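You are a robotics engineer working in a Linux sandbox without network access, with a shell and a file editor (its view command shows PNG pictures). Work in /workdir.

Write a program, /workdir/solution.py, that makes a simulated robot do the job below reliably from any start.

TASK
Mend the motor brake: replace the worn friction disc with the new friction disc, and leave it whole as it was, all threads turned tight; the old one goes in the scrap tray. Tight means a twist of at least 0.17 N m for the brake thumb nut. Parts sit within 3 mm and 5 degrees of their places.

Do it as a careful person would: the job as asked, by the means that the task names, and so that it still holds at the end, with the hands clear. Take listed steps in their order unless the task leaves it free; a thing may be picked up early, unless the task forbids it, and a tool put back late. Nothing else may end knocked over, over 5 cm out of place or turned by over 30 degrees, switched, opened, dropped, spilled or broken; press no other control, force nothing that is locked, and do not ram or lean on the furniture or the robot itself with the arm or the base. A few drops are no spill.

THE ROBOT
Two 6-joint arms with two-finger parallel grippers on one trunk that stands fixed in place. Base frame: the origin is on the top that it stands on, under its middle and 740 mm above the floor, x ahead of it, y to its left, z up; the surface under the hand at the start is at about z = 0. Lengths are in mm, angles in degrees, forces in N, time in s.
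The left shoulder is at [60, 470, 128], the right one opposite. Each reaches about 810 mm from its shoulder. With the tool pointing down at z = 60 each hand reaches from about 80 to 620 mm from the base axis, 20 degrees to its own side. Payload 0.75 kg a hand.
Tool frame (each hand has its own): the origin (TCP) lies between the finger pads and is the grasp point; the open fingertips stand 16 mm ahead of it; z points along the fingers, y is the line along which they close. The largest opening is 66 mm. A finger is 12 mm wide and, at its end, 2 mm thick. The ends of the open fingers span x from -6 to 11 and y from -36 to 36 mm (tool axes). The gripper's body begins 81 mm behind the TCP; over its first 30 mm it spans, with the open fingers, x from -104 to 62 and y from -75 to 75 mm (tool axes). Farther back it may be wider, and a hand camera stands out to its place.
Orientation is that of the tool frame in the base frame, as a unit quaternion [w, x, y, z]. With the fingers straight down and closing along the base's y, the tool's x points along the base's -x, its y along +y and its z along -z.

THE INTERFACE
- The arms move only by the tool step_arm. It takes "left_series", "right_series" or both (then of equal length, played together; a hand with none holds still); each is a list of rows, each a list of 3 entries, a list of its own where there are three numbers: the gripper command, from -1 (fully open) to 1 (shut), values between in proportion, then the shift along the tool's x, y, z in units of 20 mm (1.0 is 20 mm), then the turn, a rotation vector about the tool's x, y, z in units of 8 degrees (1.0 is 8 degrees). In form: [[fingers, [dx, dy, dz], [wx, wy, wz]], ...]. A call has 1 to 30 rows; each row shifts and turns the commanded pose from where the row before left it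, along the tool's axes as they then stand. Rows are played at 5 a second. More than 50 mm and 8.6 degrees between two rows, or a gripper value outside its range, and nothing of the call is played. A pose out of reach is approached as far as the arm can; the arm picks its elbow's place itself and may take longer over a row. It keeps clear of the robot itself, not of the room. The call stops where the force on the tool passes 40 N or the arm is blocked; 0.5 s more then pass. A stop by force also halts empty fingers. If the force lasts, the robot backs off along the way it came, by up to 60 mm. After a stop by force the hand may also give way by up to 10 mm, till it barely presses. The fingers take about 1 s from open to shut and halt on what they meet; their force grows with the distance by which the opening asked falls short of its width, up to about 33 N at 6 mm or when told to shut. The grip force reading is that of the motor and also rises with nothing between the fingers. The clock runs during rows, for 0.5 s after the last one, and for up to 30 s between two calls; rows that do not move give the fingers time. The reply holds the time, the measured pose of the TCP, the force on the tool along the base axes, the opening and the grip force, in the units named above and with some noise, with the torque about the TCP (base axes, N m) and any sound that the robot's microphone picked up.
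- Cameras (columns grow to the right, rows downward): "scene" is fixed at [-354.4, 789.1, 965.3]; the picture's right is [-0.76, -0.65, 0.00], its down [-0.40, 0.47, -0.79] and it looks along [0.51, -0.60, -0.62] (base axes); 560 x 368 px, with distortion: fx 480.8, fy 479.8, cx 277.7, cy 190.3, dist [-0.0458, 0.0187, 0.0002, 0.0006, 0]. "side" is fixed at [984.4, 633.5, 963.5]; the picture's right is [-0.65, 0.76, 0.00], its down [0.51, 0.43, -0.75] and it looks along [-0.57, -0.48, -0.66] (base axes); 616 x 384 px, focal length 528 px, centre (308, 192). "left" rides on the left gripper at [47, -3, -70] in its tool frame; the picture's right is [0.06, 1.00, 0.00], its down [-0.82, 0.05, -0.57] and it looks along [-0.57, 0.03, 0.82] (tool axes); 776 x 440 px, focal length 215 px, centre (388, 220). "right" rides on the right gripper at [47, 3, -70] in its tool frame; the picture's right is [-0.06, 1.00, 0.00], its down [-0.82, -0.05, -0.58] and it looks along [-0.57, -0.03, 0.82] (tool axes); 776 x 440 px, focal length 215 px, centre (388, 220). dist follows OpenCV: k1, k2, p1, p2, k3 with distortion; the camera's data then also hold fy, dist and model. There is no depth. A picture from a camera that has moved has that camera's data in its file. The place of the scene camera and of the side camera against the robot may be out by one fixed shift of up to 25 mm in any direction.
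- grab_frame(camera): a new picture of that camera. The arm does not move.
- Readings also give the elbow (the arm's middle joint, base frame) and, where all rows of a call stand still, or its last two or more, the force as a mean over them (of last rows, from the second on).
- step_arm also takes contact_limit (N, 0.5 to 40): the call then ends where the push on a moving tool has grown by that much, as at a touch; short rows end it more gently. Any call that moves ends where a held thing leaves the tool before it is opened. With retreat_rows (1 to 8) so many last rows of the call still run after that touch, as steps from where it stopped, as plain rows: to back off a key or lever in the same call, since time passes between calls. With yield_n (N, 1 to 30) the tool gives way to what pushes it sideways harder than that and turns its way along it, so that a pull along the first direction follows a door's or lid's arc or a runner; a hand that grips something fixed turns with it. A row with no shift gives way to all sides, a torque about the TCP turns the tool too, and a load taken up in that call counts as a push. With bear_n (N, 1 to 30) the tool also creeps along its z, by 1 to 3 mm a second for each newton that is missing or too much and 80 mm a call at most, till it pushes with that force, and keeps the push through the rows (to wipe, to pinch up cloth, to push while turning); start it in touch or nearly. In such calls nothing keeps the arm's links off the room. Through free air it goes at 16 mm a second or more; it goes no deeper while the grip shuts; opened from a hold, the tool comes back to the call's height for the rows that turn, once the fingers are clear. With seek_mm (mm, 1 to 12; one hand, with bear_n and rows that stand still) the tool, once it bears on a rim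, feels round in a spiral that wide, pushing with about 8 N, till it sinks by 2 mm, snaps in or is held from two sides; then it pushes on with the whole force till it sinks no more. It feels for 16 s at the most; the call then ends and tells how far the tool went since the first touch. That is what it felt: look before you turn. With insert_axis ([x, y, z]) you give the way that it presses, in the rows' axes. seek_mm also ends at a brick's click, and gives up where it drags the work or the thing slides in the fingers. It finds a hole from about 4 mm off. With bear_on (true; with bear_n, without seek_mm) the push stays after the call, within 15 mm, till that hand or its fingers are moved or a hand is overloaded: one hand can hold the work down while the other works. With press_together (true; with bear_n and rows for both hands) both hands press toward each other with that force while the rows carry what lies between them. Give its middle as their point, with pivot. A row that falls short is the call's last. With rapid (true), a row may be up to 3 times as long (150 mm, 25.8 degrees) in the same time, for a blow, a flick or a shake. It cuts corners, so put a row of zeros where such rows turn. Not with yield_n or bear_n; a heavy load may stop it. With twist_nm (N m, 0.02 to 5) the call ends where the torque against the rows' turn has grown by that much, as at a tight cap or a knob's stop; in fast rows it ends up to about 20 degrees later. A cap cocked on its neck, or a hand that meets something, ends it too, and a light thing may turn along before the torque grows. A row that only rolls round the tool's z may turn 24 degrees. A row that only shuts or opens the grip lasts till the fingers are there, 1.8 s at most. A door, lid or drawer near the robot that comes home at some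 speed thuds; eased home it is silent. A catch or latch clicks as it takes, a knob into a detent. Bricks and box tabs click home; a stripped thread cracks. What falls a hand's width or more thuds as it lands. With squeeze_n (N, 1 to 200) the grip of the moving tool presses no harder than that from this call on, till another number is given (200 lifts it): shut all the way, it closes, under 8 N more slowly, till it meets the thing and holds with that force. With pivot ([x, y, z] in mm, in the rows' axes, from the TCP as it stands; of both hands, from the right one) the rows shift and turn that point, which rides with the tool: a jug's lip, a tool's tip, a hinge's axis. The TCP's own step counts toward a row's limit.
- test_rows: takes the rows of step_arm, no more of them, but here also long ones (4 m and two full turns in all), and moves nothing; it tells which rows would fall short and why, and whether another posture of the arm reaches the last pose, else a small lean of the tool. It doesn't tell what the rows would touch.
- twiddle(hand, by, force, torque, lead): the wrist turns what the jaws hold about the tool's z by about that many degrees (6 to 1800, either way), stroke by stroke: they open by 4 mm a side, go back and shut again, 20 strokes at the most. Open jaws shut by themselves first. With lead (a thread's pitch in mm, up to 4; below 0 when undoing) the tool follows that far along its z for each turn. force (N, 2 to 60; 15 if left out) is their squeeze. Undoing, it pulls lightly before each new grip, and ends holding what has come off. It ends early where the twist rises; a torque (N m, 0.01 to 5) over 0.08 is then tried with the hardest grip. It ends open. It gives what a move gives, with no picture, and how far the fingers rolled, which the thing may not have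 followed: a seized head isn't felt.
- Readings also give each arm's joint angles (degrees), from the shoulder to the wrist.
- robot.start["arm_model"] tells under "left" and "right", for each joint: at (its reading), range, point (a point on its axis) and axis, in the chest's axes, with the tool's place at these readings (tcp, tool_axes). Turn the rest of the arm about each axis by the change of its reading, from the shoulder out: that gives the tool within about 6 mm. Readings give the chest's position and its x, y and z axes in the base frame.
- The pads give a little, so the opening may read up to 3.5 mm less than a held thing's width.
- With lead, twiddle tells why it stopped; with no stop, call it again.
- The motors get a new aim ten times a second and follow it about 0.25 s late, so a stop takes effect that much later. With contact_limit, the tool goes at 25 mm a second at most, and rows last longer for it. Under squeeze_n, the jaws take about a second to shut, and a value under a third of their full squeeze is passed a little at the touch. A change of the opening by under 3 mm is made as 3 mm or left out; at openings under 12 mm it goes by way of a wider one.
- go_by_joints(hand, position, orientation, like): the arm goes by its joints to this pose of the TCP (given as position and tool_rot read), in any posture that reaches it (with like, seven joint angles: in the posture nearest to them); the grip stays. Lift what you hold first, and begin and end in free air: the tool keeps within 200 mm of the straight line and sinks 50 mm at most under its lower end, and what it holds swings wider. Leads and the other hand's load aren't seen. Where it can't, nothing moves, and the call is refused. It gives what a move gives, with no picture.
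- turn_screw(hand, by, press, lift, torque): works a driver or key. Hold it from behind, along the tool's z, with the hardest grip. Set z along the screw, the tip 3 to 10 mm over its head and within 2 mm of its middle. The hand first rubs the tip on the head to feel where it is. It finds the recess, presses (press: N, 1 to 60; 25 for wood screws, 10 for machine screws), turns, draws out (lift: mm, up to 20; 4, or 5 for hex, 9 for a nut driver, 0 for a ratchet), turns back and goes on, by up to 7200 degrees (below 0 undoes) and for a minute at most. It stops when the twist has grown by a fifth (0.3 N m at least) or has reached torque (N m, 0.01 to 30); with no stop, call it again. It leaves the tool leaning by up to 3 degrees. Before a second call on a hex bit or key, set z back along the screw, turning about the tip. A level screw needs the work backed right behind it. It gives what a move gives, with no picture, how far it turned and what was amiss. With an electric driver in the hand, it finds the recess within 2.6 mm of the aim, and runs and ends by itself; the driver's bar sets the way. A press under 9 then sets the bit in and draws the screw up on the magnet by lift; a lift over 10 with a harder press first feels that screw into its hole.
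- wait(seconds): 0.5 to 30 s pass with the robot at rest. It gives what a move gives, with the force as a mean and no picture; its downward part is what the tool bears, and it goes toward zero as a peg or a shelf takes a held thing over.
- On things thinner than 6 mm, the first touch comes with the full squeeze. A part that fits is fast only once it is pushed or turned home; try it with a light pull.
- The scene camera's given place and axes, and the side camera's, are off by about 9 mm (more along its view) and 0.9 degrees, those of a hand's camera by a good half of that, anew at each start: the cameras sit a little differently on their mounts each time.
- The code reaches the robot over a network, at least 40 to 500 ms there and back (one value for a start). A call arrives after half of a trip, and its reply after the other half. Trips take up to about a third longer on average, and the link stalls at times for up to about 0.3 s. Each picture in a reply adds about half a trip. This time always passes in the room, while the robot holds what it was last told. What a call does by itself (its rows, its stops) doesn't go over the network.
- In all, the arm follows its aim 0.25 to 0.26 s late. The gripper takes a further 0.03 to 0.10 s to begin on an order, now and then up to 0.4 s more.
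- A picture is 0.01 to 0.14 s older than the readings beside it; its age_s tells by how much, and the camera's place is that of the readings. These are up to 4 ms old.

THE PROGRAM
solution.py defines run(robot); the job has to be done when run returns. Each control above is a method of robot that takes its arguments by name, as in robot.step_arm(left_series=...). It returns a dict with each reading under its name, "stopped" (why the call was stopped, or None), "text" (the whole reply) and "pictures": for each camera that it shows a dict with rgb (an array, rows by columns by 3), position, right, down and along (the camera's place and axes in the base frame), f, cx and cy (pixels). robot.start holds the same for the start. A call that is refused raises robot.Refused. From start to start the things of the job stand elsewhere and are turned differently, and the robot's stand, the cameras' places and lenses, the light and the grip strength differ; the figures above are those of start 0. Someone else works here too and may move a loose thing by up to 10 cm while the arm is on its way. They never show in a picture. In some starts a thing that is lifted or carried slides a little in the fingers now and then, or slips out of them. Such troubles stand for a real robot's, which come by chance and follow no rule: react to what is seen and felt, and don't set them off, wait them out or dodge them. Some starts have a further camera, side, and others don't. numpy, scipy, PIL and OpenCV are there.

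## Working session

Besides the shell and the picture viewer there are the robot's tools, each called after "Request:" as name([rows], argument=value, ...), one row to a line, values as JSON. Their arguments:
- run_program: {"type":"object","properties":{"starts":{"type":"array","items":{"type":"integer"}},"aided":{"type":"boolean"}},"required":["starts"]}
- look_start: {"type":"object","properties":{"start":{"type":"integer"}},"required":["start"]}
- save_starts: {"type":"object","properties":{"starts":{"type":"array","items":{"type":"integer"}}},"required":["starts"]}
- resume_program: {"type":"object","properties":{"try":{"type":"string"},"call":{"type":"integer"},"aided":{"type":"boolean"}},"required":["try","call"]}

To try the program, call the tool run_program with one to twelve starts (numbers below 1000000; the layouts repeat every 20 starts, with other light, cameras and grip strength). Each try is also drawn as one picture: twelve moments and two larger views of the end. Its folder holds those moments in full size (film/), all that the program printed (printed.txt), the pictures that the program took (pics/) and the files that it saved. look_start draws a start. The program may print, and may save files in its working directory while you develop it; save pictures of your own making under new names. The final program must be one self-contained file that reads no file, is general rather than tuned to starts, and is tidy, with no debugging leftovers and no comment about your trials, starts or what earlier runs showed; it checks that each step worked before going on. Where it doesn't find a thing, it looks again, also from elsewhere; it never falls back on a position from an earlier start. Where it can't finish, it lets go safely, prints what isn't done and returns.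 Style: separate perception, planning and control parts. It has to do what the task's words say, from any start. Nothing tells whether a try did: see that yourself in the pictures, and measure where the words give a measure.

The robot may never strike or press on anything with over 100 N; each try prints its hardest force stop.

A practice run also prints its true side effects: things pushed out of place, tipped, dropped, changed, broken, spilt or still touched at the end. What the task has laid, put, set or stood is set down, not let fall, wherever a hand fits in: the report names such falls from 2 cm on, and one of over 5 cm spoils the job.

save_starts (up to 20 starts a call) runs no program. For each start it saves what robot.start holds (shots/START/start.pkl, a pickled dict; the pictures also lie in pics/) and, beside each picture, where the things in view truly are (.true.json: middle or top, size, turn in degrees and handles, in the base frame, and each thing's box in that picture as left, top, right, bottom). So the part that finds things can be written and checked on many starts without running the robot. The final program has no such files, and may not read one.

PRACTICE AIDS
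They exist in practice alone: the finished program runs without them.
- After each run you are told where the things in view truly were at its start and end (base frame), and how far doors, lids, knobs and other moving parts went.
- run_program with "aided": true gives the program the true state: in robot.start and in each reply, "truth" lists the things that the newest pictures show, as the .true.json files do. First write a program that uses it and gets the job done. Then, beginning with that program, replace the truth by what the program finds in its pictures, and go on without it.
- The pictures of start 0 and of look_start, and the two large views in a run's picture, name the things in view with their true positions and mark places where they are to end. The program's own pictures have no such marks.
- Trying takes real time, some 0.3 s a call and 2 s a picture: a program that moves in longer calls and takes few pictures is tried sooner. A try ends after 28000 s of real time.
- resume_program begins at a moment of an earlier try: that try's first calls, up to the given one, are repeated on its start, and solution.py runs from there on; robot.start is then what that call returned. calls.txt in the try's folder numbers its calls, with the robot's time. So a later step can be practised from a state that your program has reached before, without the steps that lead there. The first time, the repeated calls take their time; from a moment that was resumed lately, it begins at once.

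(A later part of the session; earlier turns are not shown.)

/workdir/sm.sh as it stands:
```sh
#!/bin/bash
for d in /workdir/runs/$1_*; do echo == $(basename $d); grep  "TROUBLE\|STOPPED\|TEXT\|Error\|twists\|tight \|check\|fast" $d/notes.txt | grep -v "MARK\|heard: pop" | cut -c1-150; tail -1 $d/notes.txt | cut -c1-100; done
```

```bash
cd /workdir; ./sm.sh 015
```

```text
== 015_start21
319|692 check new disc 0.24
348|747 check armature 0.25
380|807 check magnet 0.16
404|854 check right thumb nut 6.80
468|1015 twists [ 0.    0.    0.01 -0.01  0.05  0.01 -0.02 -0.01] 0.04 22.90
486|1058 twists [0.   0.15 0.2  0.26 0.28] 0.05 22.30
491|1064 tight 0.27 0.55
501|1087 STOPPED stopped in row 7 (left hand): the held thing left the tool; the commanded pose is now the measured one
501|1087 TEXT heard: thud
501|1087 TROUBLE the left thumb nut has left the fingers
510|1101 TROUBLE the left thumb nut is not where it was
519|1118 TROUBLE the left thumb nut is not where it was
572|1228 check left thumb nut None
581|1248 STOPPED stopped in row 4 (left hand): the held thing left the tool; the commanded pose is now the measured one
582|1250 TROUBLE the fingers missed the left thumb nut
651|1423 twists [ 0.   -0.01  0.02  0.    0.   -0.03 -0.03 -0.03] 0.04 22.60
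674|1474 twists [ 0.    0.03  0.03  0.01 -0.05 -0.06 -0.01 -0.02] 0.04 22.30
696|1523 twists [ 0.   -0.07  0.03  0.02  0.02 -0.04 -0.01 -0.01] 0.04 22.60
718|1573 twists [ 0.    0.   -0.02  0.02  0.02  0.03  0.02  0.  ] 0.04 22.60
745|1631 twists [ 0.   -0.05 -0.03 -0.02  0.   -0.05 -0.01 -0.05] 0.04 22.60
771|1687 twists [ 0.    0.01  0.   -0.07  0.01  0.02 -0.02 -0.04] 0.04 22.60
791|1733 twists [ 0.   -0.03 -0.07 -0.03 -0.01 -0.01 -0.03  0.01] 0.04 22.90
796|1740 tight 0.01 1.70
796|1740 TROUBLE the left thumb nut is not tight on the magnet
825|1798 twists [ 0.   -0.   -0.01 -0.01 -0.02 -0.01 -0.    0.03] 0.04 22.60
849|1852 twists [ 0.   -0.05 -0.03  0.04  0.    0.04  0.01 -0.03] 0.04 22.60
869|1898 twists [ 0.    0.02  0.01  0.01  0.    0.   -0.07  0.  ] 0.04 22.60
893|1950 twists [ 0.    0.01  0.03 -0.03 -0.01 -0.01 -0.01  0.01] 0.04 22.60
919|2006 twists [ 0.   -0.03  0.02 -0.02 -0.01 -0.01 -0.03 -0.05] 0.04 22.60
941|2056 twists [ 0.    0.04  0.01 -0.06  0.01  0.01 -0.06  0.  ] 0.04 22.60
963|2106 twists [ 0.   -0.02 -0.04  0.    0.   -0.03 -0.03 -0.03] 0.04 22.90
984|2154 twists [ 0.   -0.06 -0.03  0.03 -0.07  0.06 -0.01  0.01] 0.04 22.30
1006|2203 twists [ 0.    0.03 -0.03  0.01 -0.02 -0.02 -0.04 -0.08] 0.04 22.30
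1029|2254 twists [ 0.   -0.03 -0.04  0.   -0.06  0.05 -0.06  0.02] 0.04 22.30
1056|2312 twists [ 0.   -0.06 -0.01 -0.05 -0.04  0.01  0.02 -0.04] 0.04 22.30
1061|2318 tight 0.01 1.34
1061|2318 TROUBLE the left thumb nut is not tight on the magnet
1091|2378 twists [ 0.   -0.04 -0.01 -0.03  0.04 -0.06 -0.05 -0.04] 0.04 22.60
1113|2428 twists [ 0.    0.02  0.   -0.07 -0.06  0.   -0.02  0.01] 0.04 22.90
1133|2474 twists [ 0.    0.01 -0.02 -0.06  0.02 -0.05  0.   -0.02] 0.04 22.60
1156|2525 twists [ 0.   -0.04  0.02  0.03  0.01 -0.01 -0.02 -0.05] 0.04 22.60
1176|2572 twists [ 0.    0.   -0.02  0.04  0.01  0.01  0.01  0.  ] 0.04 22.30
1197|2620 twists [ 0.    0.02 -0.03  0.01 -0.01 -0.03 -0.05 -0.02] 0.04 22.60
1219|2670 twists [ 0.   -0.02  0.01 -0.02  0.    0.05 -0.04 -0.05] 0.04 22.60
1243|2722 twists [ 0.   -0.01 -0.02 -0.02 -0.07  0.04  0.01 -0.01] 0.04 22.60
1265|2772 twists [ 0.   -0.04 -0.02 -0.01  0.02 -0.01 -0.01 -0.05] 0.04 22.90
1290|2826 twists [ 0.   -0.02 -0.04 -0.06 -0.06 -0.02 -0.01 -0.03] 0.04 22.60
1310|2872 twists [ 0.   -0.04 -0.01 -0.04 -0.02 -0.02 -0.01 -0.01] 0.04 22.60
1315|2878 tight 0.00 -1.61
1315|2878 TROUBLE the left thumb nut is not tight on the magnet
1351|2949 twists [ 0.   -0.01 -0.02 -0.02 -0.07 -0.08 -0.03 -0.02] 0.04 22.60
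1374|3000 twists [ 0.    0.01  0.01 -0.04  0.03 -0.01 -0.05 -0.03] 0.04 22.60
1394|3046 twists [ 0.   -0.01 -0.05 -0.03 -0.01 -0.08 -0.05  0.02] 0.04 22.60
1419|3100 twists [ 0.   -0.04 -0.02 -0.07  0.    0.03  0.   -0.02] 0.04 22.90
1441|3150 twists [ 0.   -0.02 -0.01  0.    0.   -0.04  0.01 -0.06] 0.04 22.60
1463|3200 twists [ 0.   -0.02  0.03  0.    0.01 -0.01  0.01  0.01] 0.04 22.60
1487|3252 twists [ 0.   -0.06 -0.07 -0.04 -0.06 -0.01 -0.04 -0.01] 0.04 22.30
1512|3307 twists [ 0.    0.02 -0.04 -0.01 -0.05 -0.04 -0.03  0.02] 0.04 22.60
1536|3360 twists [ 0.   -0.06  0.02 -0.05  0.02 -0.05  0.05 -0.03] 0.04 22.60
1560|3413 twists [ 0.    0.02  0.   -0.02 -0.02 -0.06 -0.01  0.01] 0.04 22.60
1587|3470 twists [ 0.   -0.03  0.02 -0.07 -0.08 -0.04 -0.02 -0.01] 0.04 22.60
1592|3476 tight 0.00 -2.73
1592|3476 TROUBLE the left thumb nut is not tight on the magnet
1620|3534 twists [ 0.    0.03  0.    0.04  0.07 -0.06  0.    0.01] 0.04 22.90
1645|3588 twists [ 0.   -0.06  0.01 -0.05 -0.02 -0.02 -0.09 -0.03] 0.05 22.60
1667|3638 twists [ 0.   -0.01  0.01 -0.02  0.01 -0.   -0.02 -0.08] 0.04 22.60
1691|3691 twists [ 0.   -0.01  0.03  0.02  0.03  0.01  0.   -0.05] 0.04 22.30
1712|3738 twists [ 0.    0.   -0.01  0.01 -0.05 -0.03 -0.01  0.  ] 0.04 22.60
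1732|3785 twists [ 0.    0.06  0.02  0.03 -0.04  0.01 -0.03  0.  ] 0.04 22.60
1753|3832 twists [ 0.    0.   -0.01  0.01  0.02  0.01  0.01 -0.02] 0.04 22.90
1776|3884 twists [ 0.   -0.03 -0.01 -0.02 -0.02 -0.04 -0.06  0.05] 0.04 22.60
1801|3938 twists [ 0.   -0.04 -0.01  0.04  0.02  0.01  0.   -0.05] 0.04 22.60
1824|3989 twists [ 0.    0.01 -0.02  0.01  0.03  0.02  0.01  0.  ] 0.04 22.30
1846|4039 twists [ 0.    0.   -0.01 -0.02 -0.01 -0.03 -0.02 -0.01] 0.04 22.30
1851|4045 tight 0.00 -1.57
1851|4045 TROUBLE the left thumb nut is not tight on the magnet
    raise Trouble(f"the {nut.name} is not tight on the magnet")
<run_path>.Trouble: the left thumb nut is not tight on the magnet

== 015_start25
329|626 check new disc 0.43
362|681 check armature 0.20
398|739 check magnet 0.10
423|782 check right thumb nut 7.63
493|935 twists [ 0.   -0.02  0.02  0.01 -0.02  0.01  0.01  0.01] 0.05 22.80
516|982 twists [0.   0.25 0.3 ] 0.06 22.60
521|987 tight 0.28 0.93
546|1030 check left thumb nut 7.90
618|1187 twists [ 0.    0.    0.02 -0.04 -0.03  0.01  0.    0.03] 0.05 22.60
635|1224 twists [0.   0.29 0.35] 0.06 22.70
640|1229 tight 0.32 1.81
660|1264 TEXT heard: snap
665|1270 check fan 0.01
665|1270 MARK refit fan cpu 19
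== 015_start26
323|613 check new disc 0.24
325|618 TROUBLE the armature is not where it was
334|633 TROUBLE the armature is not where it was
343|648 TROUBLE the armature is not where it was
352|662 TROUBLE the armature is not where it was
361|676 TROUBLE the armature is not where it was
370|691 TROUBLE the armature is not where it was

== 015_start27
38|77 TROUBLE the right arm cannot reach [196. 136. 172.]
44|83 TROUBLE the right arm cannot reach [196. 136. 172.]
50|89 TROUBLE the right arm cannot reach [196. 136. 172.]
56|96 TROUBLE the right arm cannot reach [196. 136. 172.]
62|102 TROUBLE the right arm cannot reach [196. 136. 172.]
68|108 TROUBLE the right arm cannot reach [196. 136. 172.]

== 015_start36
311|661 check new disc 0.27
345|726 check armature 0.37
378|788 check magnet 0.06
383|801 TROUBLE the right thumb nut is not where it was
412|854 check right thumb nut 6.51
474|1008 twists [0.   0.02 0.01 0.04 0.01 0.01 0.01 0.04] 0.07 22.40
495|1056 twists [0.   0.2  0.15 0.27 0.28] 0.07 22.80
500|1062 tight 0.28 -0.42
502|1068 TROUBLE the left thumb nut is not where it was
532|1118 check left thumb nut 6.59
604|1289 twists [ 0.    0.01  0.02  0.   -0.05  0.01 -0.02 -0.01] 0.04 22.40
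621|1329 twists [0.   0.22 0.23 0.29] 0.06 22.40
626|1335 tight 0.26 -0.73
649|1380 TEXT heard: snap
654|1387 check fan 0.03
654|1387 MARK refit fan cpu 21
== 015_start39
319|643 check new disc 0.34
356|703 check armature 0.20
393|766 check magnet -0.18
428|830 check right thumb nut 6.32
497|992 twists [ 0.    0.   -0.01  0.04  0.05 -0.01 -0.02 -0.01] 0.05 22.50
519|1040 twists [0.   0.19 0.31] 0.05 22.50
524|1046 tight 0.25 -0.29
550|1093 check left thumb nut 6.92
619|1250 twists [ 0.    0.03 -0.02  0.01 -0.03 -0.02 -0.01  0.05] 0.07 22.50
643|1298 twists [0.   0.26 0.2  0.14 0.21 0.29] 0.07 22.50
648|1303 tight 0.25 2.05
671|1352 TROUBLE the fan does not reach its seat
688|1377 TEXT heard: snap
693|1383 check fan -0.18
693|1383 MARK refit fan cpu 20
```

```bash
cd /workdir; ls; ls runs | tail -20; wc -l src/*.py; cat mk.sh; cat sm.sh
```

```text
__pycache__
an1.py
an2.py
an3.py
an4.py
an5.py
ba1.py
ba2.pkl
ba2.py
ba3.py
base_lib.py
ctl.py
exp1.py
exp2.py
exp3.py
exp4.py
exp5.py
exp6.py
exp7.py
fing.pkl
fing.py
kin.py
mk.sh
mo.py
mont.py
old
pics
runs
shots
sm.sh
solution.py
src
start0
t_find.py
t_mount.py
v
vis.py
010_start0
010_start21
010_start42
010_start63
011_start63
012_start63
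013_start0
013_start27
014_start21
014_start25
014_start26
014_start27
014_start36
014_start39
015_start21
015_start25
015_start26
015_start27
015_start36
015_start39
  140 src/a_geom.py
  150 src/b_models.py
  149 src/c_scene.py
  249 src/c_see.py
  102 src/d_plan.py
  192 src/e_ctl.py
  438 src/f_job.py
   17 src/x_id.py
   21 src/x_nut.py
   48 src/z_dev.py
 1506 total
#!/bin/bash
cd /workdir/src; cat a_geom.py b_models.py c_see.py c_scene.py d_plan.py e_ctl.py f_job.py z_dev.py $@ > ../solution.py; cd ..; python3 -m py_compile solution.py
#!/bin/bash
for d in /workdir/runs/$1_*; do echo == $(basename $d); grep  "TROUBLE\|STOPPED\|TEXT\|Error\|twists\|tight \|check\|fast" $d/notes.txt | grep -v "MARK\|heard: pop" | cut -c1-150; tail -1 $d/notes.txt | cut -c1-100; done
```

```bash
cd /workdir; cat src/a_geom.py src/b_models.py src/c_see.py
```

```text
"""Replace the friction disc of a motor brake with a two-armed robot.

The fan, both thumb nuts, the magnet and the armature are taken off and laid on
free table; the worn disc goes into the scrap tray, and everything is built up
again on the new disc.  All aiming is done by fitting edge models of the brake
and its parts to the pictures of the hand cameras.

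Lengths are in mm, angles in degrees, forces in N, torques in N m; a pose is a
4 x 4 matrix.
"""
from dataclasses import dataclass

import cv2
import numpy as np
from numpy.linalg import inv, norm
from scipy.spatial.transform import Rotation


class Trouble(Exception):
    """A step did not work."""


class Dropped(Trouble):
    """The part is not in the fingers."""


# ---------------------------------------------------------------------------
# Geometry
# ---------------------------------------------------------------------------

def frame(position, rotation=np.eye(3)):
    pose = np.eye(4)
    pose[:3, :3], pose[:3, 3] = rotation, position
    return pose


def twist(step):
    """The pose for a shift and a rotation vector, given as six numbers."""
    return frame(step[:3], Rotation.from_rotvec(step[3:], degrees=True).as_matrix())


def untwist(pose):
    return np.r_[pose[:3, 3], Rotation.from_matrix(pose[:3, :3]).as_rotvec(degrees=True)]


def upright(x=0., y=0., z=0., yaw=0.):
    return twist(np.array([x, y, z, 0, 0, yaw], float))


def raised(pose, height):
    return upright(z=height) @ pose


def apply(pose, points):
    return points @ pose[:3, :3].T + pose[:3, 3]


def gap(pose, goal):
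    """Shift and turn from a pose to a goal, along the base axes."""
    return np.r_[goal[:3, 3] - pose[:3, 3], untwist(goal @ inv(pose))[3:]]


def between(start, goal, share):
    return start @ twist(share * untwist(inv(start) @ goal))


def bearing(vector):
    return np.degrees(np.arctan2(vector[1], vector[0]))


def yaw_of(pose):
    return bearing(pose[:2, 0])


def lean_of(pose):
    return np.degrees(np.arccos(np.clip(pose[2, 2], -1, 1)))


def wrap(angle, period=360.):
    return (angle + period / 2) % period - period / 2


def levelled(pose):
    return upright(*pose[:3, 3], yaw_of(pose))


def grid(*axes):
    return np.stack(np.meshgrid(*axes, indexing="ij"), -1).reshape(-1, len(axes))


def span(reach, step):
    return np.arange(-(reach // step), reach // step + 1) * step


def spread(*sigmas):
    return np.diag(np.square(sigmas, dtype=float))


class Chain:
    """Kinematics of one arm, from the model that the robot gives."""

    MOVING = [0, 1, 3, 4, 5, 6]

    def __init__(self, start, hand):
        model = start["arm_model"][hand]
        chest = np.array(start["chest position"])
        self.home, self.limits, points, axes = (
            np.array(model[key])[self.MOVING] for key in ("at", "range", "point", "axis"))
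        self.points = points + chest
        self.axes = axes / norm(axes, axis=1, keepdims=True)
        self.tool = frame(chest + model["tcp"], Rotation.from_matrix(np.transpose(model["tool_axes"])).as_matrix())
        self.shoulder = self.points[1]

    def forward(self, joints):
        """The tool's pose, and its change for each degree of each joint."""
        turns = Rotation.from_rotvec(self.axes * (joints - self.home)[:, None], degrees=True).as_matrix()
        pose, axes, points = np.eye(4), [], []
        for turn, axis, point in zip(turns, self.axes, self.points):
            axes.append(pose[:3, :3] @ axis)
            points.append(apply(pose, point))
            pose = pose @ frame(point - turn @ point, turn)
        pose = pose @ self.tool
        return pose, np.c_[np.radians(np.cross(axes, pose[:3, 3] - points)), axes].T

    def pose(self, joints):
        return self.forward(joints)[0]

    def inverse(self, goal, joints, shoulder=True):
        """Joint angles for a pose; without the shoulder, position goes before orientation."""
        weights = np.array([1, 1, 1, .3, .3, .3])
        for _ in range(30):
            pose, jacobian = self.forward(joints)
            jacobian = jacobian * weights[:, None] * (1, shoulder, 1, 1, 1, 1)
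            step = np.linalg.solve(jacobian.T @ jacobian + 1e-6 * np.eye(6), jacobian.T @ (gap(pose, goal) * weights))
            joints = joints + step * min(1, 15 / (abs(step).max() + 1e-9))
            if abs(step).max() < 1e-3:
                break
        return joints


# ---------------------------------------------------------------------------
# Shapes of the brake, its parts and the fingers
# ---------------------------------------------------------------------------

class Solid:
    """An upright convex prism.

    `shows` names the edges that can be seen on it: the front and rear halves
    of its top rim (f, r), its bottom rim (b) and its sides (s).  `shade` is 1
    or -1 where it is always lighter or darker than what surrounds it.  With no
    height it is a mark on another solid and hides nothing.
    """

    def __init__(self, corners, bottom, top, shows="fr", shade=0, samples=1):
        self.corners, self.bottom, self.top = np.array(corners, float), bottom, top
        self.shows, self.shade = shows, shade
        self.sides = np.roll(self.corners, -1, 0) - self.corners
        self.along = self.sides / norm(self.sides, axis=1, keepdims=True)
        self.outward = np.c_[self.along[:, 1], -self.along[:, 0]]
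        self.offsets = (self.outward * self.corners).sum(1)
        self.shares = (np.arange(samples) + .5) / samples

    def moved(self, pose, visible=True):
        corners, lift = self.corners @ pose[:2, :2].T + pose[:2, 3], pose[2, 3]
        return Solid(corners, self.bottom + lift, self.top + lift, self.shows * visible, self.shade, len(self.shares))

    def edges(self, eye):
        """Rows of point, direction and shade; the solid lies left of the direction."""
        front = self.outward @ eye[:2] > self.offsets
        rows = [np.zeros((0, 7))]
        for key, sides, height in (("f", front, self.top), ("r", ~front, self.top), ("b", front, self.bottom + .1)):
            if key in self.shows:
                for share in self.shares:
                    points = (self.corners + share * self.sides)[sides]
                    ones = np.ones(len(points))
                    rows.append(np.c_[points, height * ones, self.along[sides], 0 * ones, self.shade * ones])
        if "s" in self.shows:
            heights = np.arange(self.bottom + 2, self.top - 1, 4)
            for index in np.flatnonzero(front != np.roll(front, 1)):
                way = -1 if front[index] else 1
                rows += [[[*self.corners[index], z, 0, 0, way, self.shade]] for z in heights]
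        return np.vstack(rows)

    def hides(self, eye, points):
        if self.top == self.bottom:
            return np.zeros(len(points), bool)
        normals = np.vstack([np.c_[self.outward, 0 * self.offsets], [[0, 0, 1], [0, 0, -1]]])
        offsets = np.r_[self.offsets - .2, self.top + .05, -self.bottom]
        rates = (points - eye) @ normals.T + 1e-12
        crossings = (offsets - normals @ eye) / rates
        enters = np.where(rates < 0, crossings, -np.inf).max(1)
        leaves = np.where(rates > 0, crossings, np.inf).min(1)
        return (enters < leaves) & (enters < 1) & (leaves > 0)


def polygon(inradius, count, x=0, y=0):
    angles = (np.arange(count) + .5) * 2 * np.pi / count
    return inradius / np.cos(np.pi / count) * np.c_[np.cos(angles), np.sin(angles)] + (x, y)


def cylinder(radius, bottom, top, shows="fr", shade=0, x=0, y=0):
    return Solid(polygon(radius, int(12 + radius), x, y), bottom, top, shows, shade)


def circle(radius, height, shade=0, y=0):
    return cylinder(radius, height + .1, height + .1, shade=shade, y=y)


def block(xs, ys, bottom, top, shows="fr", samples=4):
    (x0, x1), (y0, y1) = sorted(xs), sorted(ys)
    return Solid([(x0, y0), (x1, y0), (x1, y1), (x0, y1)], bottom, top, shows, samples=samples)


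def ears(radius, neck, hole, height, shade):
    return [solid for side in (1, -1) for solid in (
        cylinder(radius, 0, height, y=side * STUD_Y), circle(hole, height, shade, side * STUD_Y),
        block((-neck, neck), (side * 26, side * 36), 0, height))]


STUD_Y, STUD_TOP, SLEEVE_TOP, HUB_TOP, SHAFT_TOP, TRAY_FLOOR = 41., 114., 76., 68., 140., 5.

BRAKE = [
    block((-80, 80), (-80, 80), 0, 7.5, "rb", 24), cylinder(66, 7.5, 16, "rb"), cylinder(52, 16, 44, ""),
    cylinder(55, 44, 52), block((50, 72), (-20, 20), 20, 44), block((-58, -50), (-20, 20), 18, 40, ""),
    cylinder(25, 55, 58), Solid(polygon(9, 6), 58, 66, ""),
    cylinder(7, 66, 121.5, "s"), cylinder(5.9, 121.5, SHAFT_TOP - 1, "rs"), circle(4.8, SHAFT_TOP),
    *(solid for i, j in grid((1, -1), (1, -1)) for solid in (
        cylinder(5.9, 7.5, 8.5, "fr", 1, 68.3 * i, 68.3 * j), cylinder(4.4, 8.5, 12, "", 0, 68.3 * i, 68.3 * j),
        cylinder(4.6, 16, 17, "fr", 1, 41.6 * i, 41.6 * j), cylinder(3.4, 17, 20, "", 0, 41.6 * i, 41.6 * j))),
    *(solid for y in (STUD_Y, -STUD_Y) for solid in (
        cylinder(4.7, 52, SLEEVE_TOP - .7, "rs", y=y), cylinder(3, SLEEVE_TOP - .7, STUD_TOP - .9, "fr", y=y)))]

FAN = [cylinder(52, 0, 3, "rb", 1), cylinder(13, 3, 32, "fr"),
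       *(Solid(apply(upright(yaw=18 + 36 * k), np.array([[34., -1, 0], [52, -1, 0], [52, 1, 0], [34, 1, 0]]))[:, :2],
               3, 15, "") for k in range(10))]
NUT = [cylinder(11.8, 3.3, 14), circle(3.1, 14, -1), cylinder(7, 0, 3.3, "")]
MAGNET = [cylinder(29, 0, 26), circle(24, 26, -1), circle(14, 26, 1), circle(9, 26), *ears(8.5, 6.5, 3.6, 26, 0)]
ARMATURE = [cylinder(29, 0, 8), circle(12.9, 8), *ears(9.5, 7.1, 6, 8, 0)]
DISC = [cylinder(26, 0, 9), circle(15.2, 9), Solid(polygon(9.3, 6), 9.1, 9.1, samples=5)]
TRAY = [block((-60, 60), (-80, 80), 35, 35, samples=14)]

# Straight edges of the +y finger when fully open, in the tool frame: ends, samples, shade.
FINGER_EDGES = [
    ((6.06, 32.98, 16.73), (0.24, 32.85, 16.40), 6, 1), ((-2.32, 33.12, 14.28), (-24.53, 39.28, -48.02), 30, 1),
    ((8.33, 35.94, 15.24), (16.15, 53.19, -23.56), 20, -1), ((10.83, 39.85, -43.19), (18.33, 40.96, -51.18), 10, 1),
    ((9.46, 39.72, -41.20), (8.21, 38.99, -34.50), 8, -1), ((16.31, 40.85, -54.58), (6.08, 40.76, -54.63), 10, 1)]
FINGER_HULLS = [
    [(8, 33, 16.5), (-1.7, 32.9, 16.5), (8, 35.5, 16.5), (-1.7, 35.5, 16.5), (-28, 40, -58), (10, 38, -43),
     (17, 57, -34), (19, 62, -45), (-28, 60, -58)],
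    [(10, 38, -38), (17, 57, -34), (24, 38, -46), (24, 76, -46), (26, 38, -56), (26, 76, -56), (-40, 38, -66),
     (-40, 76, -66), (22, 38, -66), (22, 76, -66)]]
OPEN = 66.
PINCH = np.array([1.5, 0, 12])   # where the pads hold a part, in the tool frame


@dataclass(eq=False)
class Part:
    """A loose part.  Its frame lies in the middle of its underside."""

    name: str
    solids: list
    seat: np.ndarray     # its pose in the assembled brake
    width: float         # where it is gripped
    pinch: float         # height of that grip
    period: float        # turn after which it fits again; 0 if it is round
    colour: str
    tint: tuple          # radius and height of a ring on it that shows that colour
    edges: tuple = ()    # heights of the edges that its bores pass on the way to the seat
    weight: float = .5
    place: str = "brake"   # or "hand", "table", "tray", "lost"
    lift: float = 0.       # over its seat, while it is on the brake
    pose: np.ndarray = None

    @property
    def height(self):
        return max(solid.top for solid in self.solids)

    @property
    def radius(self):
        return max(norm(solid.corners, axis=1).max() for solid in self.solids)

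    @property
    def opening(self):
        return min(OPEN, self.width + 14)

    @property
    def ring(self):
        return np.c_[polygon(self.tint[0], 24), np.full(24, self.tint[1])]


# ---------------------------------------------------------------------------
# Perception
# ---------------------------------------------------------------------------

TABLE_COLOUR = np.array([100., 121., 137.])
COLOURS = {
    "table": lambda r, g, b: (b > 1.22 * r) & (g > 1.1 * r) & (b > 1.04 * g) & (b > 40),
    "green": lambda r, g, b: (g > 1.3 * r) & (g > 1.12 * b) & (g > 20),
    "red": lambda r, g, b: (r > 1.7 * g) & (r > 1.7 * b) & (r > 40),
    "yellow": lambda r, g, b: (r > 1.2 * b) & (g > 1.08 * b) & (.85 * g < r) & (r < 1.7 * g) & (r > 25),
    "white": lambda r, g, b: (np.minimum(r, b) > 110) & (b < 1.15 * r) & (r < 1.25 * b),
    "grey": lambda r, g, b: (b < 1.24 * r) & (r < 1.2 * b) & (g < 1.16 * r),
    "dark": lambda r, g, b: (np.maximum(g, b) < 130) & (b < 1.2 * r + 5) & (r < 1.6 * g + 5),
}
CELL = 4.
MAP_X, MAP_Y = np.arange(20, 480, CELL), np.arange(-520, 520, CELL)
CELLS, MAP_SHAPE = grid(MAP_X, MAP_Y), (len(MAP_X), len(MAP_Y))


@dataclass
class Fit:
    pose: np.ndarray         # of the shape, in the camera's frame
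    covariance: np.ndarray   # of a twist of that pose
    quality: float           # share of the edge points that lie on an edge of the picture


class Picture:
    """One picture of a hand camera, and the fitting of shapes to it."""

    def __init__(self, shot, gains=(1, 1, 1)):
        self.image = cv2.GaussianBlur((shot["rgb"] * gains).astype(np.float32), (0, 0), .6)
        self.focal, self.centre = shot["f"], np.array([shot["cx"], shot["cy"]]) - .5
        self.size = np.array(self.image.shape[1::-1])
        self.blind = np.zeros(self.image.shape[:2], np.uint8)

    def project(self, points):
        return points[..., :2] / np.maximum(points[..., 2:], 1) * self.focal + self.centre

    def sample(self, image, pixels):
        pixels = pixels.astype(np.float32)
        return cv2.remap(image, pixels[..., 0], pixels[..., 1], cv2.INTER_CUBIC, borderMode=cv2.BORDER_REPLICATE)

    def lookup(self, image, pixels):
        columns, rows = np.moveaxis(np.clip(np.rint(pixels), 0, self.size - 1).astype(int), -1, 0)
        return image[rows, columns]

    def clear(self, pixels):
        return ((pixels > 3) & (pixels < self.size - 4)).all(-1) & (self.lookup(self.blind, pixels) == 0)

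    def coloured(self, name):
        return COLOURS[name](*np.moveaxis(cv2.GaussianBlur(self.image, (0, 0), 1), -1, 0))

    def blank(self, corners, margin=3):
        """Ignore what lies behind a convex thing with these corners in the camera's frame."""
        hull = cv2.convexHull(np.rint(self.project(corners)).astype(np.int32))
        cv2.fillConvexPoly(self.blind, hull, 1)
        cv2.polylines(self.blind, [hull], True, 1, 2 * margin)

    def blank_fingers(self, mount, opening):
        for side in (1, -1):
            for hull in FINGER_HULLS:
                self.blank(apply(inv(mount), (np.array(hull) + (0, (opening - OPEN) / 2, 0)) * (1, side, 1)), 2)

    def blank_solids(self, solids, pose):
        for solid in solids:
            self.blank(apply(pose, np.array([(*xy, z) for xy in solid.corners for z in (solid.bottom, solid.top)])))

    def edges(self, solids, pose):
        """The edge points of a shape that nothing hides."""
        eye = inv(pose)[:3, 3]
        rows = np.vstack([solid.edges(eye) for solid in solids])
        for solid in solids:
            rows = rows[~solid.hides(eye, rows[:, :3])]
        return rows

    def trace(self, rows, pose, shifts=np.zeros(3)):
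        """Pixels of edge points, and the normals that point out of the shape there."""
        points = apply(pose, rows[:, :3] + shifts)
        pixels = self.project(points)
        along = self.project(points + .01 * rows[:, 3:6] @ pose[:3, :3].T) - pixels
        along /= norm(along, axis=-1, keepdims=True) + 1e-12
        return pixels, np.stack([-along[..., 1], along[..., 0]], -1)

    def scores(self, rows, pose, shifts, blur=1.):
        """How well the edge points lie on edges of the picture after each of these shifts."""
        image = np.log(cv2.GaussianBlur(self.image, (0, 0), blur) + 30)
        slopes = np.stack([cv2.Sobel(image, -1, 1, 0), cv2.Sobel(image, -1, 0, 1)], -1) * blur / 8
        result = []
        for chunk in np.array_split(shifts, 1 + len(shifts) * len(rows) // 200000):
            pixels, normals = self.trace(rows, pose, chunk[:, None])
            slope = self.lookup(slopes, pixels)
            across = np.einsum("...cd,...d->...c", slope, normals)
            power, total = (across ** 2).sum(-1), (slope ** 2).sum((-1, -2))
            score = (2 * power * (rows[:, 6] * across.sum(-1) <= 0) - total) / (total + .04 ** 2)
            clear = self.clear(pixels)
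            result.append((score * clear).sum(1) / np.maximum(clear.sum(1), .6 * len(rows)))
        return np.concatenate(result)

    def nearest_edges(self, pixels, normals, shades, reach):
        """Distance along each normal to the likeliest edge, and that edge's contrast."""
        steps = np.arange(-reach - 1, reach + 1.01, .25)
        line = pixels[:, None] + steps[:, None] * normals[:, None]
        profile = sum(self.sample(self.image, line + k * normals[:, None, ::-1] * (-1, 1)) for k in (-1, 0, 1)) / 3
        slope, steps = profile[:, 4:] - profile[:, :-4], steps[2:-2]
        contrast = norm(slope, axis=2) * (shades[:, None] * slope.sum(2) <= 0)
        before, here, after = contrast[:, :-2], contrast[:, 1:-1], contrast[:, 2:]
        merit = (here >= before) * (here > after) * here / (here + 40) * np.exp(-1.4 * (steps[1:-1] / reach) ** 2)
        best = np.arange(len(merit)), merit.argmax(1)
        bend = np.minimum(before - 2 * here + after, -1e-6)[best]
        distance = steps[1:-1][best[1]] + .25 * np.clip(.5 * (before - after)[best] / bend, -1, 1)
        return distance, here[best] * (merit[best] > 0)

    def fit(self, shape, pose, covariance, reaches=(5, 4, 3, 3, 2, 2), start=None):
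        """Fit a shape (solids, or fixed edge rows) that is expected at `pose` within `covariance`."""
        expected, prior = pose, inv(covariance)
        pose = pose if start is None else start
        for reach in reaches:
            rows = self.edges(shape, pose) if isinstance(shape, list) else shape
            pixels, normals = self.trace(rows, pose)
            clear = self.clear(pixels)
            if clear.sum() < 12:
                return Fit(expected, covariance, 0.)
            points, pixels, normals = rows[clear, :3], pixels[clear], normals[clear]
            distance, contrast = self.nearest_edges(pixels, normals, rows[clear, 6], reach)
            found = pixels + distance[:, None] * normals
            for _ in range(3):
                seen = apply(pose, points)
                misfit = ((self.project(seen) - found) * normals).sum(1)
                rate = np.c_[normals, -(normals * seen[:, :2]).sum(1) / seen[:, 2]] * self.focal / seen[:, 2:]
                rate = rate @ pose[:3, :3]
                jacobian = np.c_[rate, np.radians(np.cross(points, rate))]
                weights = contrast ** 2 / (contrast ** 2 + 150) / (1 + (4 * misfit / reach) ** 2) / .8 ** 2
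                information = jacobian.T @ (jacobian * weights[:, None]) + prior
                pull = jacobian.T @ (weights * misfit) + prior @ untwist(inv(expected) @ pose)
                pose = pose @ twist(-np.linalg.solve(information, pull))
        return Fit(pose, inv(information), float(np.mean((abs(misfit) < .8) & (contrast > 6))))

    def search(self, solids, pose, covariance, shifts, yaws=(0,)):
        """Try a shape at these level shifts and turns; return fits of the best, the best first."""
        shifts, yaws, scores = np.c_[shifts, np.zeros(len(shifts))], np.array(yaws), []
        for yaw in yaws:
            trial = pose @ upright(yaw=yaw)
            rows = self.edges(solids, trial)
            scores.append(self.scores(rows[::1 + len(rows) // 160], trial, apply(upright(yaw=-yaw), shifts), 1.6))
        scores, fits = np.array(scores), []
        while len(fits) < 4 and scores.max() > -9:
            turn, shift = np.unravel_index(scores.argmax(), scores.shape)
            near = norm(shifts - shifts[shift], axis=1) < 10 * norm(pose[:3, 3]) / self.focal
            scores[np.ix_(abs(yaws - yaws[turn]) < 25, near)] = -9
            fits.append(self.fit(solids, pose @ upright(*shifts[shift], yaws[turn]), covariance, (7, 6, 5, 4, 3, 3, 2, 2)))
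        return sorted(fits, key=lambda fit: -fit.quality)

    def around(self, pose, reach):
        """Shifts within `reach` that are fine enough for a search at this distance."""
        steps = span(reach, 2.5 * norm(pose[:3, 3]) / self.focal)
        return grid(steps, steps)

    def share_of(self, colour, points):
        """The share of these points of the camera's frame that show a colour."""
        pixels = self.project(points)
        pixels = pixels[self.clear(pixels)]
        return self.lookup(self.coloured(colour), pixels).mean() if len(pixels) else 0.

    def map_of(self, colour, camera, height):
        """Which cells of the table's map show a colour, taken to lie at this height."""
        points = apply(inv(camera), np.c_[CELLS, np.full(len(CELLS), height)])
        pixels = self.project(points)
        return (self.lookup(self.coloured(colour), pixels) & self.clear(pixels)).reshape(MAP_SHAPE)

    def white_balance(self):
        """Gains that give the table, which fills most of the view, its usual colour."""
        colours = self.image[self.blind == 0]
        bluish = colours[(colours[:, 2] > 1.08 * colours[:, 0]) & (colours[:, 2] > 50)]
        gains = TABLE_COLOUR / np.median(bluish, 0)
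        return gains / gains.mean()


def camera_pose(shot):
    axes = Rotation.from_matrix(np.transpose([shot["right"], shot["down"], shot["along"]]))
    return frame(shot["position"], axes.as_matrix())


def middle_of_patch(cells, size):
    """The middle of the densest patch of about this size on a map, or None."""
    density = cv2.GaussianBlur(cells.astype(np.float32), (0, 0), size / 3 / CELL, borderType=cv2.BORDER_CONSTANT)
    return CELLS[density.argmax()] if density.max() > .15 else None


def find_mount(picture, nominal):
    """The camera's true pose in the tool frame, from the outline of the open fingers."""
    rows = []
    for side in (1, -1):
        for first, last, count, shade in FINGER_EDGES:
            points = np.linspace(first, last, count) * (1, side, 1)
            rows += [[*point, *(points[1] - points[0]), -shade * side] for point in points]
    rows, pose = np.array(rows), inv(nominal)
    shifts = grid(span(14, 2), span(9, 1.5), span(20, 2))
    best = shifts[np.argsort(-picture.scores(rows, pose, shifts, 2.5))[:12]]
    fits = [picture.fit(rows, pose, spread(8, 8, 8, .5, .5, .5), (8, 6, 4, 3, 2, 2), pose @ frame(shift))
            for shift in best]
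    fit = max(fits, key=lambda fit: fit.quality)
    return inv(fit.pose), fit.quality


class Alignment:
    """Kalman filter for the zero errors of both arms' joints and for the brake's place."""

    ZERO_ERRORS = (.7, 1.2, 1.5, 2.5, 2.5, 2.5)
    DRIFT = np.array([.4, .6, .7, 1, 1, 1])
    SLOTS = {"left": slice(0, 6), "right": slice(6, 12)}

    def __init__(self):
        self.state = np.zeros(15)
        self.covariance = spread(*self.ZERO_ERRORS, *self.ZERO_ERRORS, 50, 50, 20)

    @property
    def brake(self):
        return upright(*self.state[12:14], 0, self.state[14])

    def offsets(self, hand):
        return self.state[self.SLOTS[hand]]

    def loosen(self, hand, degrees):
        self.covariance[self.SLOTS[hand], self.SLOTS[hand]] += spread(*self.DRIFT * degrees)

    def expect(self, arm, state=None):
        """The brake's pose in an arm's camera."""
        state = self.state if state is None else state
        camera = arm.chain.pose(arm.joints + state[self.SLOTS[arm.hand]]) @ arm.mount
        return inv(camera) @ upright(*state[12:14], 0, state[14])

    def rates(self, arm, state):
        back = inv(self.expect(arm, state))
        return np.transpose([untwist(back @ self.expect(arm, state + 1e-3 * unit)) * 1e3 for unit in np.eye(15)])

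    def doubt(self, arm):
        rates = self.rates(arm, self.state)
        return rates @ self.covariance @ rates.T + spread(.3, .3, .5, .06, .06, .06)

    def update(self, arm, fit):
        state = self.state
        for _ in range(3):
            rates = self.rates(arm, state)
            noise = fit.covariance + spread(.1, .1, .2, .03, .03, .03)
            gain = self.covariance @ rates.T @ inv(rates @ self.covariance @ rates.T + noise)
            state = self.state + gain @ (untwist(inv(self.expect(arm, state)) @ fit.pose) + rates @ (state - self.state))
        self.state, self.covariance = state, self.covariance - gain @ rates @ self.covariance
```

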